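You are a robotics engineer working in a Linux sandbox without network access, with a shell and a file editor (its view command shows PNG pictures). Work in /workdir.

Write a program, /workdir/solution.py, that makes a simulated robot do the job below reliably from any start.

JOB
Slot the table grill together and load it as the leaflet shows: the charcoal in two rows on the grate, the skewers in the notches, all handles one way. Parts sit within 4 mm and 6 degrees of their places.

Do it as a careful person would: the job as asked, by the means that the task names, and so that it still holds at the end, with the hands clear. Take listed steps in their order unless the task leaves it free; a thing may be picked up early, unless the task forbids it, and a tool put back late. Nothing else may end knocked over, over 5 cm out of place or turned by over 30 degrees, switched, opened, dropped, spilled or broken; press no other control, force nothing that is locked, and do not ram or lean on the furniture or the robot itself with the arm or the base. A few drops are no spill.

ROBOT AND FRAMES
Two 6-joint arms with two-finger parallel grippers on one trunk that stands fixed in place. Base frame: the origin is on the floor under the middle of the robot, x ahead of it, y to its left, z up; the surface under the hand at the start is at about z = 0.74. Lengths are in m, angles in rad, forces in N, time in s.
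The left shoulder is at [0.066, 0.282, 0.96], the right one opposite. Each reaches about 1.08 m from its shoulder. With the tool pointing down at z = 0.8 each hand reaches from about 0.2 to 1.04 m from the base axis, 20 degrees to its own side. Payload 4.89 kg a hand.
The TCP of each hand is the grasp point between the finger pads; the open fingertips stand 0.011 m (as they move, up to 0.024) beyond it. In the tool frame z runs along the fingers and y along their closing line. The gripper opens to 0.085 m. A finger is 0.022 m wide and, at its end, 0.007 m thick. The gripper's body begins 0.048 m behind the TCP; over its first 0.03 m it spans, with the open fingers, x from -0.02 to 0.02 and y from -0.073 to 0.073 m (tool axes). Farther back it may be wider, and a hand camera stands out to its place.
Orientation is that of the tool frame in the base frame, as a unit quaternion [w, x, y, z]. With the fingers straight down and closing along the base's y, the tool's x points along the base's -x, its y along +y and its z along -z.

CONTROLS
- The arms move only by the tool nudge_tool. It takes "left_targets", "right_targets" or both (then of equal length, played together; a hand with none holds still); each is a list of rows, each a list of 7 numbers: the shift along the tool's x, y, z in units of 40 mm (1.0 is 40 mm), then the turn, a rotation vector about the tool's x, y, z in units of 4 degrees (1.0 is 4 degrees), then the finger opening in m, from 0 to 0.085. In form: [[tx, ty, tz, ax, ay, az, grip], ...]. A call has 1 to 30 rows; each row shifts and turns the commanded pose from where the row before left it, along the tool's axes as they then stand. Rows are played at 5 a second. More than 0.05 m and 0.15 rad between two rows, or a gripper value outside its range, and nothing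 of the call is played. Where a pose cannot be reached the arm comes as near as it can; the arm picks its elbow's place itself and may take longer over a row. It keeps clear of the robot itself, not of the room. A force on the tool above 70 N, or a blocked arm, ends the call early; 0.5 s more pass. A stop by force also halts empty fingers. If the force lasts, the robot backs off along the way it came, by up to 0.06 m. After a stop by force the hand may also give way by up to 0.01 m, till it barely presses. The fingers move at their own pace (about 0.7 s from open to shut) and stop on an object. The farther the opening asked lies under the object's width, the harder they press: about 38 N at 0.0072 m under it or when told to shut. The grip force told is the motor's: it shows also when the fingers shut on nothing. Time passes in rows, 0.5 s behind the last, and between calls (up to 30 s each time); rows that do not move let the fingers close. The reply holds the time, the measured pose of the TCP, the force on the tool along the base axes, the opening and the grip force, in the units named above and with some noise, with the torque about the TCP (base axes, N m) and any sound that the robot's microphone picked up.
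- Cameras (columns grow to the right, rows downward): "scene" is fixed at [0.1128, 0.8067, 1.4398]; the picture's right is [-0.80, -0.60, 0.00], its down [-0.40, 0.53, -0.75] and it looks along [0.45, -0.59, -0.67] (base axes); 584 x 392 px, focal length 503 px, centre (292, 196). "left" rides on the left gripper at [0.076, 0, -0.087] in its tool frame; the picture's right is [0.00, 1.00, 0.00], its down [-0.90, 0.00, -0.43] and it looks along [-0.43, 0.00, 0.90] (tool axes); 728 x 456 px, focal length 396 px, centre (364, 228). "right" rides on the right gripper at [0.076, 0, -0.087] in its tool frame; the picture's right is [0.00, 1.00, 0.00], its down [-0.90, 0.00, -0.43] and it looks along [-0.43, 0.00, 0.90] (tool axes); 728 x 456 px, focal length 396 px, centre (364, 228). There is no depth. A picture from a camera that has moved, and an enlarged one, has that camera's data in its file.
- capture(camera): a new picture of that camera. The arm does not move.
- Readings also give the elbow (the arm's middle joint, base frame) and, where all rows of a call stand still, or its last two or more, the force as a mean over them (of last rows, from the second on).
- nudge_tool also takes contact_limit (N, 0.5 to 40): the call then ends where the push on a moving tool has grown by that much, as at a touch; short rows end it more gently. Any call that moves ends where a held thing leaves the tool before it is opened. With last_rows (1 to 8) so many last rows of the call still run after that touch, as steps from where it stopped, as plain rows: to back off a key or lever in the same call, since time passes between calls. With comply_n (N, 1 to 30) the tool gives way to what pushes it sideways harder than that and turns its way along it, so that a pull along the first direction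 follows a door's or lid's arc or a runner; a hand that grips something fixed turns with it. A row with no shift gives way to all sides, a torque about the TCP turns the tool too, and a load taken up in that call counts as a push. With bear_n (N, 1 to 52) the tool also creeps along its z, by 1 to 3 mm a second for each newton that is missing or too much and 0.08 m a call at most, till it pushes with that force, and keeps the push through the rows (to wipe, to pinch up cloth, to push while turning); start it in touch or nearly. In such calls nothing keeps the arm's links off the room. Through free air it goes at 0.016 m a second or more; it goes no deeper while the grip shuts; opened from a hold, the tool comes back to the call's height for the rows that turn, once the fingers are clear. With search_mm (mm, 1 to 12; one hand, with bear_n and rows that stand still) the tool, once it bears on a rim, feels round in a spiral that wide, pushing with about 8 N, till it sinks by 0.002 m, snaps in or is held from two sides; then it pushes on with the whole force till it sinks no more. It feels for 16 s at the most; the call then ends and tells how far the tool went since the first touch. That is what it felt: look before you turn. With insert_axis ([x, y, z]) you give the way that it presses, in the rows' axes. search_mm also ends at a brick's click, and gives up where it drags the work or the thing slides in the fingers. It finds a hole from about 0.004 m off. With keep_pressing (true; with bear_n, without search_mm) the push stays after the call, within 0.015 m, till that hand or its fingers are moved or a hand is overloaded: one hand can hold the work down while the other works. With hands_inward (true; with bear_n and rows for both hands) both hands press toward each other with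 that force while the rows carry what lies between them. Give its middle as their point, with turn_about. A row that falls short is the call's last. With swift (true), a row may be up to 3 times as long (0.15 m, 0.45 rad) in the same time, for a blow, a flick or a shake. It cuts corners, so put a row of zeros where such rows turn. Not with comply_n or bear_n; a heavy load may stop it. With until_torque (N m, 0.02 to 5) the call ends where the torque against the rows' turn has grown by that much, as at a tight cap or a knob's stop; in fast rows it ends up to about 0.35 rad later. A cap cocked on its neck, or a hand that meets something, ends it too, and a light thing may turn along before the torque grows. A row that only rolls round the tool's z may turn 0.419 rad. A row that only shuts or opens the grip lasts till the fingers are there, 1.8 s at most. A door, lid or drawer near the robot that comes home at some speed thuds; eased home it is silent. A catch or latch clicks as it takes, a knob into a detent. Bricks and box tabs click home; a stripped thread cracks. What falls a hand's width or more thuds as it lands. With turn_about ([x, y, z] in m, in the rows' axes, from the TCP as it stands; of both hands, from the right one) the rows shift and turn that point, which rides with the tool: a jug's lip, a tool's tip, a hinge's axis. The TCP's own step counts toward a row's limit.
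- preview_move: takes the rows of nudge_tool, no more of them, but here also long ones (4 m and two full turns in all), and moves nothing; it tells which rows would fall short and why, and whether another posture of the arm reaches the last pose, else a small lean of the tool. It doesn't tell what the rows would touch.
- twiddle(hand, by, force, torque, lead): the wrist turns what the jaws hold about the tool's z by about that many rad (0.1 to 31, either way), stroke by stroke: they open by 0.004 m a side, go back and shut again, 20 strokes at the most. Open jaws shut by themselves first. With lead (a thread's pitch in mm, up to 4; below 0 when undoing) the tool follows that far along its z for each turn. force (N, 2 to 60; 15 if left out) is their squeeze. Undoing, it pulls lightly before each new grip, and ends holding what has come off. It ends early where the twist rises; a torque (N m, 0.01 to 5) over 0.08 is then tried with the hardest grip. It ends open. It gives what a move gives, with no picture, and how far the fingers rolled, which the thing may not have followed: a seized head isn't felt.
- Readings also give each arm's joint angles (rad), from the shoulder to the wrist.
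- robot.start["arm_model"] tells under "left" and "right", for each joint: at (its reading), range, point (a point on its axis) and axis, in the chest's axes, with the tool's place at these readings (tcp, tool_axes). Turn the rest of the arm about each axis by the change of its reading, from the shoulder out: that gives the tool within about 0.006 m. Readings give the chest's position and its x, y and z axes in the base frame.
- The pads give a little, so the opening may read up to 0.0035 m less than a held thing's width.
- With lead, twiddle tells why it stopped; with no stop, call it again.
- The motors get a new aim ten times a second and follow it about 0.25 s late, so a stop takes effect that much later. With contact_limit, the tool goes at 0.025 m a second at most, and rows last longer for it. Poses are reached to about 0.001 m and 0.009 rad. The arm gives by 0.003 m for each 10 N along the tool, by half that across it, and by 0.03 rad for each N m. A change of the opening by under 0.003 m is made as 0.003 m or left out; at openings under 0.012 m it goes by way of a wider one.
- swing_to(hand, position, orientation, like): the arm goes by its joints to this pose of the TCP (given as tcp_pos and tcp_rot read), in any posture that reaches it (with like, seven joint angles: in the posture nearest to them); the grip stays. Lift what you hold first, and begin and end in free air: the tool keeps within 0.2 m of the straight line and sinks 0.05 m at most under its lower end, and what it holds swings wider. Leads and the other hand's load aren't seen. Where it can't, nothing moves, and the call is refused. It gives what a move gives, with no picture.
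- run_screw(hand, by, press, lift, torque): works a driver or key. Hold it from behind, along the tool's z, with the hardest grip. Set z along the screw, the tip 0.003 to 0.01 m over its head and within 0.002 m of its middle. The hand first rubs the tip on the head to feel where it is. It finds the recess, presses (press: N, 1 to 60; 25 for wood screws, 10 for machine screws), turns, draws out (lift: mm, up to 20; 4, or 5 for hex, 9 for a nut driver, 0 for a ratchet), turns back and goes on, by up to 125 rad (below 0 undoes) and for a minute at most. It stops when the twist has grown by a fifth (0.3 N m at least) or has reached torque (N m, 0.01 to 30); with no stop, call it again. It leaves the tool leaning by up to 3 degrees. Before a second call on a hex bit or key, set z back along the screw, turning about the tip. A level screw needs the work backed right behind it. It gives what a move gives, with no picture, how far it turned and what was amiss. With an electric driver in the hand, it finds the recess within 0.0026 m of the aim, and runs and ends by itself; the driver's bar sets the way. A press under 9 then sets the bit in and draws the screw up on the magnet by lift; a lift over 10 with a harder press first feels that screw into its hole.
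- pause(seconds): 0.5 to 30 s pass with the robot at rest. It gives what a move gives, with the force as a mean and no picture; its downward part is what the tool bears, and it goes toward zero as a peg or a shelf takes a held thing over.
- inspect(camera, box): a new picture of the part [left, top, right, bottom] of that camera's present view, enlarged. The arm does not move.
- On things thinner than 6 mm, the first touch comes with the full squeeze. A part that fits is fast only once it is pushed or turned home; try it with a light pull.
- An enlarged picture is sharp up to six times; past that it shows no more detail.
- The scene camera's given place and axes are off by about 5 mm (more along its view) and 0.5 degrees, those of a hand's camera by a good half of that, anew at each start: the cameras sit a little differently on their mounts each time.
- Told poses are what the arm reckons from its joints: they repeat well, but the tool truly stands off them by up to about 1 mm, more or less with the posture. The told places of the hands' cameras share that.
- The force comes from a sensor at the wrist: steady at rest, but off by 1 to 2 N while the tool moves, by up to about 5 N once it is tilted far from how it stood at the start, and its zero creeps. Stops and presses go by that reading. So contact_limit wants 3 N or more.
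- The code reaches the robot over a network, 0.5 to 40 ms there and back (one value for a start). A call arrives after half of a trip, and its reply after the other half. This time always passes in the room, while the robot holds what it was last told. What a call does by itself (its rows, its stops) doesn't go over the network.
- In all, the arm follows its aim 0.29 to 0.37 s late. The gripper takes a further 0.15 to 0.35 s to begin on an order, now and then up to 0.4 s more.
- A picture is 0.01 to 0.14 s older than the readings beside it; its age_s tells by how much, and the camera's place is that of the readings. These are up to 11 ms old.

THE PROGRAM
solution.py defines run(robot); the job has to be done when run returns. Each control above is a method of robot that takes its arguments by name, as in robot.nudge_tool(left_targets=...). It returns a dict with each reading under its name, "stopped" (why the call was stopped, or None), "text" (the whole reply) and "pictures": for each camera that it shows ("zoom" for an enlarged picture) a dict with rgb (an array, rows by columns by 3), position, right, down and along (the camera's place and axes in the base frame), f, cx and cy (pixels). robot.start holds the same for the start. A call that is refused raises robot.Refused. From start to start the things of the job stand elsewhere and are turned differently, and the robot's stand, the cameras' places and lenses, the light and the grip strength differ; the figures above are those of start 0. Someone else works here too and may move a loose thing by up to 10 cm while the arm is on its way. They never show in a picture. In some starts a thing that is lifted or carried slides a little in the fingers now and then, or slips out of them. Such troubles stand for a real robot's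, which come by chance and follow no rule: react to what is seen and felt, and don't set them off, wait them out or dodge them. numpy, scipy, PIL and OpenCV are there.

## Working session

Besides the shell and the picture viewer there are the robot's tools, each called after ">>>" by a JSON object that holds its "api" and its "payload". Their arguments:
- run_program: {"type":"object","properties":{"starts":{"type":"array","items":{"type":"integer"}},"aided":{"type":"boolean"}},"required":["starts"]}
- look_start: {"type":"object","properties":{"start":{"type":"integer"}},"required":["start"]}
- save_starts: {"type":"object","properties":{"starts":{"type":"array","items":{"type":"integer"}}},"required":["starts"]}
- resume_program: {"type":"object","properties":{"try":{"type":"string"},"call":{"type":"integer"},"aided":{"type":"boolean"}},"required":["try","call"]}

Start 0 reads:
clock: 0.0
left_tcp_pos: [0.6268, 0.3108, 0.9967]
left_tcp_rot: [0.0, 0.0, 1.0, -0.001]
left_force: [0.0, 0.0, 0.0]
left_torque: [0.0, 0.0, 0.0]
left_width: 0.0851
left_gripper_force: 0.0
left_joint angles: [-0.044, 0.223, 0.0, 1.702, 1.925, 1.569, -0.045]
left_elbow: [0.1539, 0.417, 1.375]
right_tcp_pos: [0.6367, -0.2271, 1.0375]
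right_tcp_rot: [0.001, 0.0, 1.0, 0.0]
right_force: [0.0, 0.0, 0.0]
right_torque: [0.0, 0.0, 0.0]
right_width: 0.0851
right_gripper_force: 0.1
right_joint angles: [0.101, 0.265, 0.0, 1.539, 1.805, 1.571, 0.101]
right_elbow: [0.1697, -0.4019, 1.37]
chest position: [0.0001, 0.0001, 0.9601]
chest axes: [[1.0, 0.0, 0.0], [0.0, 1.0, 0.0], [0.0, 0.0, 1.0]]
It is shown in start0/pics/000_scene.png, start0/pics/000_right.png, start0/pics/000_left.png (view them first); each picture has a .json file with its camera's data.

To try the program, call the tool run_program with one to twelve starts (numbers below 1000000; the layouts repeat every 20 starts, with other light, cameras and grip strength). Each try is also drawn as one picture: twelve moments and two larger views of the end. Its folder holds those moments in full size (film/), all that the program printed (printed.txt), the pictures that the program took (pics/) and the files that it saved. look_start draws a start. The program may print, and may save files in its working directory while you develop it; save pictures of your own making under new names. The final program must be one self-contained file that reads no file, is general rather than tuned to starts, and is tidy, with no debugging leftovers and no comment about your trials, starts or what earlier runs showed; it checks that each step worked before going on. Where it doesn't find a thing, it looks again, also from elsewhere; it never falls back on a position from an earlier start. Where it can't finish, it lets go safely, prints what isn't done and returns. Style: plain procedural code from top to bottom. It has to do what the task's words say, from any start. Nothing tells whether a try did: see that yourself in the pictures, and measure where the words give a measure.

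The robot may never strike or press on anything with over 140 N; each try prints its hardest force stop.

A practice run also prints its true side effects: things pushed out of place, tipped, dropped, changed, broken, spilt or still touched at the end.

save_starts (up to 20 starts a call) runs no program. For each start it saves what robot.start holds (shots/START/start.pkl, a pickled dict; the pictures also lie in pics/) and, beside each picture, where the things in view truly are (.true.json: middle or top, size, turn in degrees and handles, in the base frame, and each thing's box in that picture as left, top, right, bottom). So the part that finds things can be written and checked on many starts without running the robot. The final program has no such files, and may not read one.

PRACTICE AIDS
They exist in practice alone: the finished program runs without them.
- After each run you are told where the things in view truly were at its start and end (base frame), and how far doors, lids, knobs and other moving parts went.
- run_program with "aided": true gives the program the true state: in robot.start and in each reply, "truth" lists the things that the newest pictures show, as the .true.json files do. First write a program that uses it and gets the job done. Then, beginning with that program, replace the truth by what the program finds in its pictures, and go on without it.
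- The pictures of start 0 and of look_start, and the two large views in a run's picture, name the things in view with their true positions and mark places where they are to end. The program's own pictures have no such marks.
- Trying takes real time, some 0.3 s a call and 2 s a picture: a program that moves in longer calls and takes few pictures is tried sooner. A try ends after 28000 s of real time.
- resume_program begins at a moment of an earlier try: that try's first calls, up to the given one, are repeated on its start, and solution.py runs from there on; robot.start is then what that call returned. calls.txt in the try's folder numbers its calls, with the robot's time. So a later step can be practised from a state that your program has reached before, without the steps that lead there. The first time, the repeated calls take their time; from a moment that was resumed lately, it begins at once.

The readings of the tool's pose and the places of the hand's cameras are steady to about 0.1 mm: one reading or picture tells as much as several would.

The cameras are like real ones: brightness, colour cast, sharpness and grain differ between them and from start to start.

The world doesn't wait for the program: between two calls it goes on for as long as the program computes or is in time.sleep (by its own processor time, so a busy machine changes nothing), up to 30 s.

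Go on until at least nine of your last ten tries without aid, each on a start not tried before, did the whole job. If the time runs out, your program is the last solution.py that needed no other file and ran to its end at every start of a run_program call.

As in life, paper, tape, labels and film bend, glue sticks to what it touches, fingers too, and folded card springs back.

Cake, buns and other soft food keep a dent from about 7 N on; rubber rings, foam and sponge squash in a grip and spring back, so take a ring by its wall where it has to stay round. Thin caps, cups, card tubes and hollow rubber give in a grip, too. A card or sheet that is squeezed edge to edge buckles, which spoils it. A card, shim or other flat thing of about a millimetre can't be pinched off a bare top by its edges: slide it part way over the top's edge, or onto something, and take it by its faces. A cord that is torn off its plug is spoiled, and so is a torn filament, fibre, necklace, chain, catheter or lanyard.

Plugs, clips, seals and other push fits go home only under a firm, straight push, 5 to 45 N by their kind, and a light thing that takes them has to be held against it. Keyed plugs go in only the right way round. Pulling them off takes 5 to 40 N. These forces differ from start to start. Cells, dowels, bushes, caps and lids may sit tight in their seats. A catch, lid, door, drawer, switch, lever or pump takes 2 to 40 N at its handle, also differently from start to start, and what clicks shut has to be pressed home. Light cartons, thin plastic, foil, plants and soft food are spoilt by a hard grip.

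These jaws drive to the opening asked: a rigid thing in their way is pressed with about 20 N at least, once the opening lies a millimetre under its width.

```bash
cd /workdir; ls -laR . | head -50; cat start0/pics/*.json; nproc; free -g; python3 -c "import cv2, numpy, scipy; print(cv2.__version__, numpy.__version__, scipy.__version__)"; python3 --version
```

```text
.:
total 16
drwxr-xr-x  4 agent agent 4096 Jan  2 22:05 .
drwxr-xr-x 22 root  root  4096 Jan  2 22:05 ..
drwxr-xr-x  2 agent agent 4096 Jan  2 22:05 pics
drwxr-xr-x  3 agent agent 4096 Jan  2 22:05 start0

./pics:
total 8
drwxr-xr-x 2 agent agent 4096 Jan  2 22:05 .
drwxr-xr-x 4 agent agent 4096 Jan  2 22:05 ..

./start0:
total 12
drwxr-xr-x 3 agent agent 4096 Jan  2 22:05 .
drwxr-xr-x 4 agent agent 4096 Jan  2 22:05 ..
drwxr-xr-x 2 agent agent 4096 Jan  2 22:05 pics

./start0/pics:
total 1176
drwxr-xr-x 2 agent agent   4096 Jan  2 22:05 .
drwxr-xr-x 3 agent agent   4096 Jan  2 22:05 ..
-rw-r--r-- 1 agent agent    193 Jan  1  1970 000_left.json
-rw-r--r-- 1 agent agent 362754 Jan  1  1970 000_left.png
-rw-r--r-- 1 agent agent    198 Jan  1  1970 000_right.json
-rw-r--r-- 1 agent agent 458034 Jan  1  1970 000_right.png
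-rw-r--r-- 1 agent agent    199 Jan  1  1970 000_scene.json
-rw-r--r-- 1 agent agent 359168 Jan  1  1970 000_scene.png
{"position": [0.5516, 0.3106, 1.084], "right": [-0.0005, 1.0, -0.0025], "down": [0.903, 0.0016, 0.4296], "along": [0.4296, -0.002, -0.903], "f": 395.9, "cx": 364.0, "cy": 228.0, "age_s": 0.039}{"position": [0.5602, -0.2273, 1.1227], "right": [-0.0007, 1.0, -0.0014], "down": [0.9026, 0.0013, 0.4307], "along": [0.4307, -0.0009, -0.9026], "f": 395.9, "cx": 364.0, "cy": 228.0, "age_s": 0.031}{"position": [0.1128, 0.8067, 1.4398], "right": [-0.7963, -0.6049, 0.0], "down": [-0.4023, 0.5297, -0.7467], "along": [0.4517, -0.5946, -0.6652], "f": 502.6, "cx": 292.0, "cy": 196.0, "age_s": 0.033}2
               total        used        free      shared  buff/cache   available
Mem:               3           0           3           0           0           3
Swap:              0           0           0
4.12.0 2.3.5 1.16.1
Python 3.13.15
```

View /workdir/start0/pics/000_scene.png

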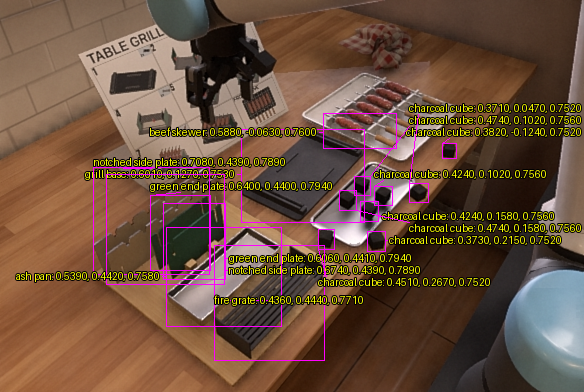

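View /workdir/start0/pics/000_left.png

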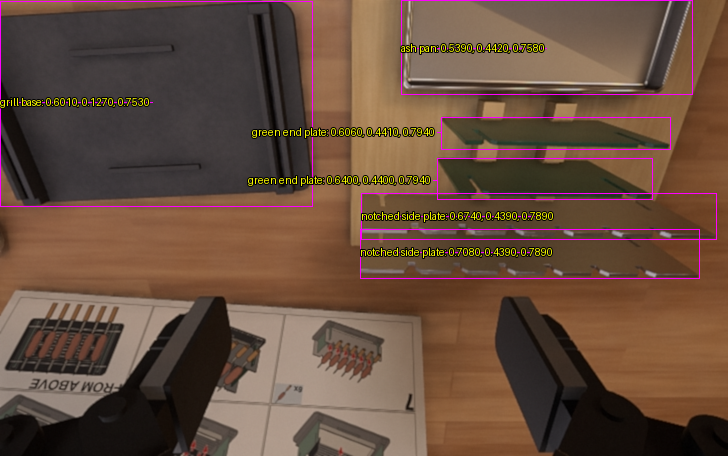

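View /workdir/start0/pics/000_right.png

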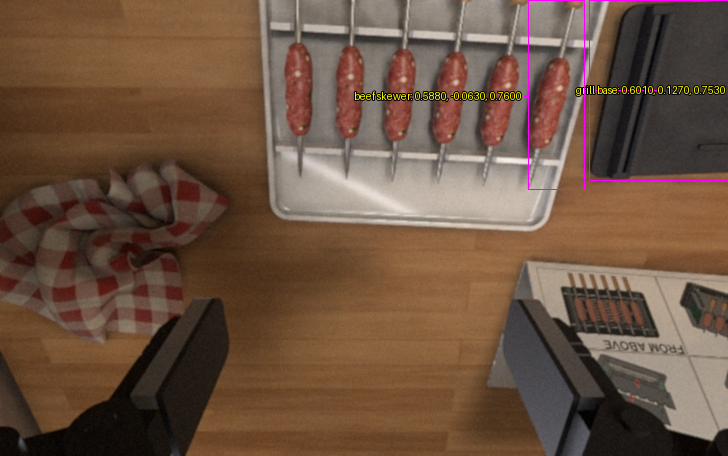

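>>> {"api": "save_starts", "payload": {"starts": [0,1,2,3,4,5,6,7,8,9,10,11,12,13,14,15,16,17,18,19]}}

```text
shots/0: start.pkl, pics/000_scene.true.json, pics/000_right.true.json, pics/000_left.true.json
shots/1: start.pkl, pics/000_scene.true.json, pics/000_right.true.json, pics/000_left.true.json
shots/2: start.pkl, pics/000_scene.true.json, pics/000_right.true.json, pics/000_left.true.json
shots/3: start.pkl, pics/000_scene.true.json, pics/000_right.true.json, pics/000_left.true.json
shots/4: start.pkl, pics/000_scene.true.json, pics/000_right.true.json, pics/000_left.true.json
shots/5: start.pkl, pics/000_scene.true.json, pics/000_right.true.json, pics/000_left.true.json
shots/6: start.pkl, pics/000_scene.true.json, pics/000_right.true.json, pics/000_left.true.json
shots/7: start.pkl, pics/000_scene.true.json, pics/000_right.true.json, pics/000_left.true.json
shots/8: start.pkl, pics/000_scene.true.json, pics/000_right.true.json, pics/000_left.true.json
shots/9: start.pkl, pics/000_scene.true.json, pics/000_right.true.json, pics/000_left.true.json
shots/10: start.pkl, pics/000_scene.true.json, pics/000_right.true.json, pics/000_left.true.json
shots/11: start.pkl, pics/000_scene.true.json, pics/000_right.true.json, pics/000_left.true.json
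shots/12: start.pkl, pics/000_scene.true.json, pics/000_right.true.json, pics/000_left.true.json
shots/13: start.pkl, pics/000_scene.true.json, pics/000_right.true.json, pics/000_left.true.json
shots/14: start.pkl, pics/000_scene.true.json, pics/000_right.true.json, pics/000_left.true.json
shots/15: start.pkl, pics/000_scene.true.json, pics/000_right.true.json, pics/000_left.true.json
shots/16: start.pkl, pics/000_scene.true.json, pics/000_right.true.json, pics/000_left.true.json
shots/17: start.pkl, pics/000_scene.true.json, pics/000_right.true.json, pics/000_left.true.json
shots/18: start.pkl, pics/000_scene.true.json, pics/000_right.true.json, pics/000_left.true.json
shots/19: start.pkl, pics/000_scene.true.json, pics/000_right.true.json, pics/000_left.true.json
```

```bash
cd /workdir; ls -R shots | head -40
```

```text
shots:
0
1
10
11
12
13
14
15
16
17
18
19
2
3
4
5
6
7
8
9

shots/0:
pics
start.pkl

shots/0/pics:
000_left.json
000_left.png
000_left.true.json
000_right.json
000_right.png
000_right.true.json
000_scene.json
000_scene.png
000_scene.true.json

shots/1:
pics
start.pkl
```

```bash
cd /workdir; cat shots/0/pics/000_scene.true.json; echo; python3 -c "
import pickle
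s=pickle.load(open('shots/0/start.pkl','rb'))
for k,v in s.items():
    if k=='pictures':
        for c,p in v.items(): print(c,{a:(b.shape if hasattr(b,'shape') and b.ndim>1 else b) for a,b in p.items()})
    else: print(k,repr(v))
"
```

```text
{"time_s": 0.0, "things": [{"name": "grill base", "centre": [0.601, 0.127, 0.753], "size": [0.27, 0.15, 0.026], "yaw": -87.0, "tilt": 0, "foot_top_z": [0.74, 0.766], "box": [241, 129, 364, 222]}, {"name": "green end plate", "centre": [0.64, 0.44, 0.794], "size": [0.13, 0.003, 0.085], "yaw": -91.0, "tilt": 0, "foot_top_z": [0.752, 0.837], "box": [150, 195, 210, 270]}, {"name": "notched side plate", "centre": [0.708, 0.439, 0.789], "size": [0.26, 0.003, 0.075], "yaw": -91.0, "tilt": 0, "foot_top_z": [0.752, 0.827], "box": [93, 167, 209, 274]}, {"name": "green end plate", "centre": [0.606, 0.441, 0.794], "size": [0.13, 0.003, 0.085], "yaw": -91.0, "tilt": 0, "foot_top_z": [0.752, 0.837], "box": [163, 203, 225, 279]}, {"name": "notched side plate", "centre": [0.674, 0.439, 0.789], "size": [0.26, 0.003, 0.075], "yaw": -91.0, "tilt": 0, "foot_top_z": [0.752, 0.827], "box": [106, 174, 224, 284]}, {"name": "ash pan", "centre": [0.539, 0.442, 0.758], "size": [0.2, 0.085, 0.02], "yaw": -91.0, "tilt": 0, "foot_top_z": [0.748, 0.768], "box": [166, 227, 281, 326]}, {"name": "fire grate", "centre": [0.436, 0.444, 0.771], "size": [0.187, 0.072, 0.046], "yaw": -91.0, "tilt": 0, "foot_top_z": [0.748, 0.794], "box": [214, 245, 324, 360]}, {"name": "charcoal cube", "centre": [0.451, 0.267, 0.752], "size": [0.025, 0.025, 0.025], "yaw": -69.0, "tilt": 0, "foot_top_z": [0.74, 0.765], "box": [318, 229, 334, 249]}, {"name": "charcoal cube", "centre": [0.424, 0.158, 0.756], "size": [0.025, 0.025, 0.025], "yaw": -88.0, "tilt": 0, "foot_top_z": [0.744, 0.769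], "box": [360, 201, 378, 221]}, {"name": "charcoal cube", "centre": [0.424, 0.102, 0.756], "size": [0.025, 0.025, 0.025], "yaw": -92.0, "tilt": 0, "foot_top_z": [0.744, 0.769], "box": [374, 186, 392, 205]}, {"name": "charcoal cube", "centre": [0.382, -0.124, 0.752], "size": [0.025, 0.025, 0.025], "yaw": 117.0, "tilt": 0, "foot_top_z": [0.74, 0.765], "box": [442, 143, 456, 158]}, {"name": "charcoal cube", "centre": [0.373, 0.215, 0.752], "size": [0.025, 0.025, 0.025], "yaw": -129.0, "tilt": 0, "foot_top_z": [0.74, 0.765], "box": [367, 231, 385, 251]}, {"name": "charcoal cube", "centre": [0.474, 0.158, 0.756], "size": [0.025, 0.025, 0.025], "yaw": -93.0, "tilt": 0, "foot_top_z": [0.744, 0.769], "box": [339, 190, 356, 210]}, {"name": "charcoal cube", "centre": [0.474, 0.102, 0.756], "size": [0.025, 0.025, 0.025], "yaw": -86.0, "tilt": 0, "foot_top_z": [0.744, 0.769], "box": [354, 176, 370, 195]}, {"name": "charcoal cube", "centre": [0.371, 0.047, 0.752], "size": [0.025, 0.025, 0.025], "yaw": 161.0, "tilt": 0, "foot_top_z": [0.74, 0.765], "box": [409, 183, 428, 202]}, {"name": "beef skewer", "centre": [0.588, -0.063, 0.76], "size": [0.023, 0.203, 0.023], "yaw": -93.0, "tilt": 0, "foot_top_z": [0.749, 0.772], "box": [323, 113, 396, 148]}]}
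stopped None
text 'clock: 0.0\nleft_tcp_pos: [0.6268, 0.3108, 0.9967]\nleft_tcp_rot: [0.0, 0.0, 1.0, -0.001]\nleft_force: [0.0, 0.0, 0.0]\nleft_torque: [0.0, 0.0, 0.0]\nleft_width: 0.0851\nleft_gripper_force: 0.0\nleft_joint angles: [-0.044, 0.223, 0.0, 1.702, 1.925, 1.569, -0.045]\nleft_elbow: [0.1539, 0.417, 1.375]\nright_tcp_pos: [0.6367, -0.2271, 1.0375]\nright_tcp_rot: [0.001, 0.0, 1.0, 0.0]\nright_force: [0.0, 0.0, 0.0]\nright_torque: [0.0, 0.0, 0.0]\nright_width: 0.0851\nright_gripper_force: 0.1\nright_joint angles: [0.101, 0.265, 0.0, 1.539, 1.805, 1.571, 0.101]\nright_elbow: [0.1697, -0.4019, 1.37]\nchest position: [0.0001, 0.0001, 0.9601]\nchest axes: [[1.0, 0.0, 0.0], [0.0, 1.0, 0.0], [0.0, 0.0, 1.0]]'
clock 0.0
left_tcp_pos [0.6268, 0.3108, 0.9967]
left_tcp_rot [0.0, 0.0, 1.0, -0.001]
left_force [0.0, 0.0, 0.0]
left_torque [0.0, 0.0, 0.0]
left_width 0.0851
left_gripper_force 0.0
left_joint angles [-0.044, 0.223, 0.0, 1.702, 1.925, 1.569, -0.045]
left_elbow [0.1539, 0.417, 1.375]
right_tcp_pos [0.6367, -0.2271, 1.0375]
right_tcp_rot [0.001, 0.0, 1.0, 0.0]
right_force [0.0, 0.0, 0.0]
right_torque [0.0, 0.0, 0.0]
right_width 0.0851
right_gripper_force 0.1
right_joint angles [0.101, 0.265, 0.0, 1.539, 1.805, 1.571, 0.101]
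right_elbow [0.1697, -0.4019, 1.37]
chest position [0.0001, 0.0001, 0.9601]
chest axes [[1.0, 0.0, 0.0], [0.0, 1.0, 0.0], [0.0, 0.0, 1.0]]
scene {'position': array([0.1128, 0.8067, 1.4398]), 'right': array([-0.7963, -0.6049,  0.    ]), 'down': array([-0.4023,  0.5297, -0.7467]), 'along': array([ 0.4517, -0.5946, -0.6652]), 'f': 502.6, 'cx': 292.0, 'cy': 196.0, 'age_s': 0.033, 'rgb': (392, 584, 3)}
right {'position': array([ 0.5602, -0.2273,  1.1227]), 'right': array([-7.0e-04,  1.0e+00, -1.4e-03]), 'down': array([0.9026, 0.0013, 0.4307]), 'along': array([ 4.307e-01, -9.000e-04, -9.026e-01]), 'f': 395.9, 'cx': 364.0, 'cy': 228.0, 'age_s': 0.031, 'rgb': (456, 728, 3)}
left {'position': array([0.5516, 0.3106, 1.084 ]), 'right': array([-5.0e-04,  1.0e+00, -2.5e-03]), 'down': array([0.903 , 0.0016, 0.4296]), 'along': array([ 0.4296, -0.002 , -0.903 ]), 'f': 395.9, 'cx': 364.0, 'cy': 228.0, 'age_s': 0.039, 'rgb': (456, 728, 3)}
arm_model {'left': {'at': [-0.04451, 0.2227, 0.0, 1.70239, 1.9251, 1.56975, -0.04468], 'range': [[-2.96706, 2.96706], [-1.65806, 1.95477], [0.0, 0.0], [0.03491, 2.86234], [-1.15192, 4.76475], [-2.96706, 2.96706], [-3.05433, 3.05433]], 'point': [[0.06, 0.42, 0.0], [0.0661, 0.2821, 0.0], [0.0661, 0.2821, 0.0], [0.1541, 0.4172, 0.4145], [0.5214, 0.4335, 0.2785], [0.527, 0.3066, 0.2785], [0.6269, 0.311, 0.1785]], 'axis': [[0.0, 0.0, -1.0], [-0.0444, 0.999, 0.0], [0.0, 0.0, 0.0], [-0.0444, 0.999, 0.0], [0.0444, -0.999, 0.0], [0.999, 0.0444, 0.0], [0.0, 0.001, 1.0]], 'slides': [False, False, False, False, False, False, False], 'tcp': [0.6269, 0.3108, 0.0365], 'tool_axes': [[-1.0, 0.0002, 0.0], [0.0002, 1.0, -0.001], [0.0, -0.001, -1.0]]}, 'right': {'at': [0.10071, 0.26564, 0.0, 1.53886, 1.80537, 1.5708, 0.10088], 'range': [[-2.96706, 2.96706], [-1.65806, 1.95477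], [0.0, 0.0], [0.03491, 2.86234], [-1.15192, 4.76475], [-2.96706, 2.96706], [-3.05433, 3.05433]], 'point': [[0.06, -0.42, 0.0], [0.0461, -0.2827, 0.0], [0.0461, -0.2827, 0.0], [0.1703, -0.4018, 0.4101], [0.5497, -0.3635, 0.3194], [0.5369, -0.2371, 0.3194], [0.6365, -0.227, 0.2195]], 'axis': [[0.0, 0.0, 1.0], [-0.1006, 0.9949, 0.0], [0.0, 0.0, 0.0], [-0.1006, 0.9949, 0.0], [0.1006, -0.9949, 0.0], [-0.9949, -0.1006, -0.001], [0.001, 0.0001, -1.0]], 'slides': [False, False, False, False, False, False, False], 'tcp': [0.6367, -0.227, 0.0774], 'tool_axes': [[-1.0, 0.0001, -0.001], [0.0001, 1.0, 0.0001], [0.001, 0.0001, -1.0]]}}
```

```bash
cd /workdir; mkdir -p tmp; python3 -c "
from PIL import Image
for b in range(2):
    W=Image.new('RGB',(584*3,392*4))
    for i in range(12):
        k=b*12+i
        if k>=20: break
        W.paste(Image.open(f'shots/{k}/pics/000_scene.png'),((i%3)*584,(i//3)*392))
    W.save(f'tmp/scenes{b}.png')
im=Image.open('shots/0/pics/000_scene.png'); im.resize((584*3,392*3),Image.LANCZOS).save('tmp/s0.png')
"
```

```text
(no output)
```

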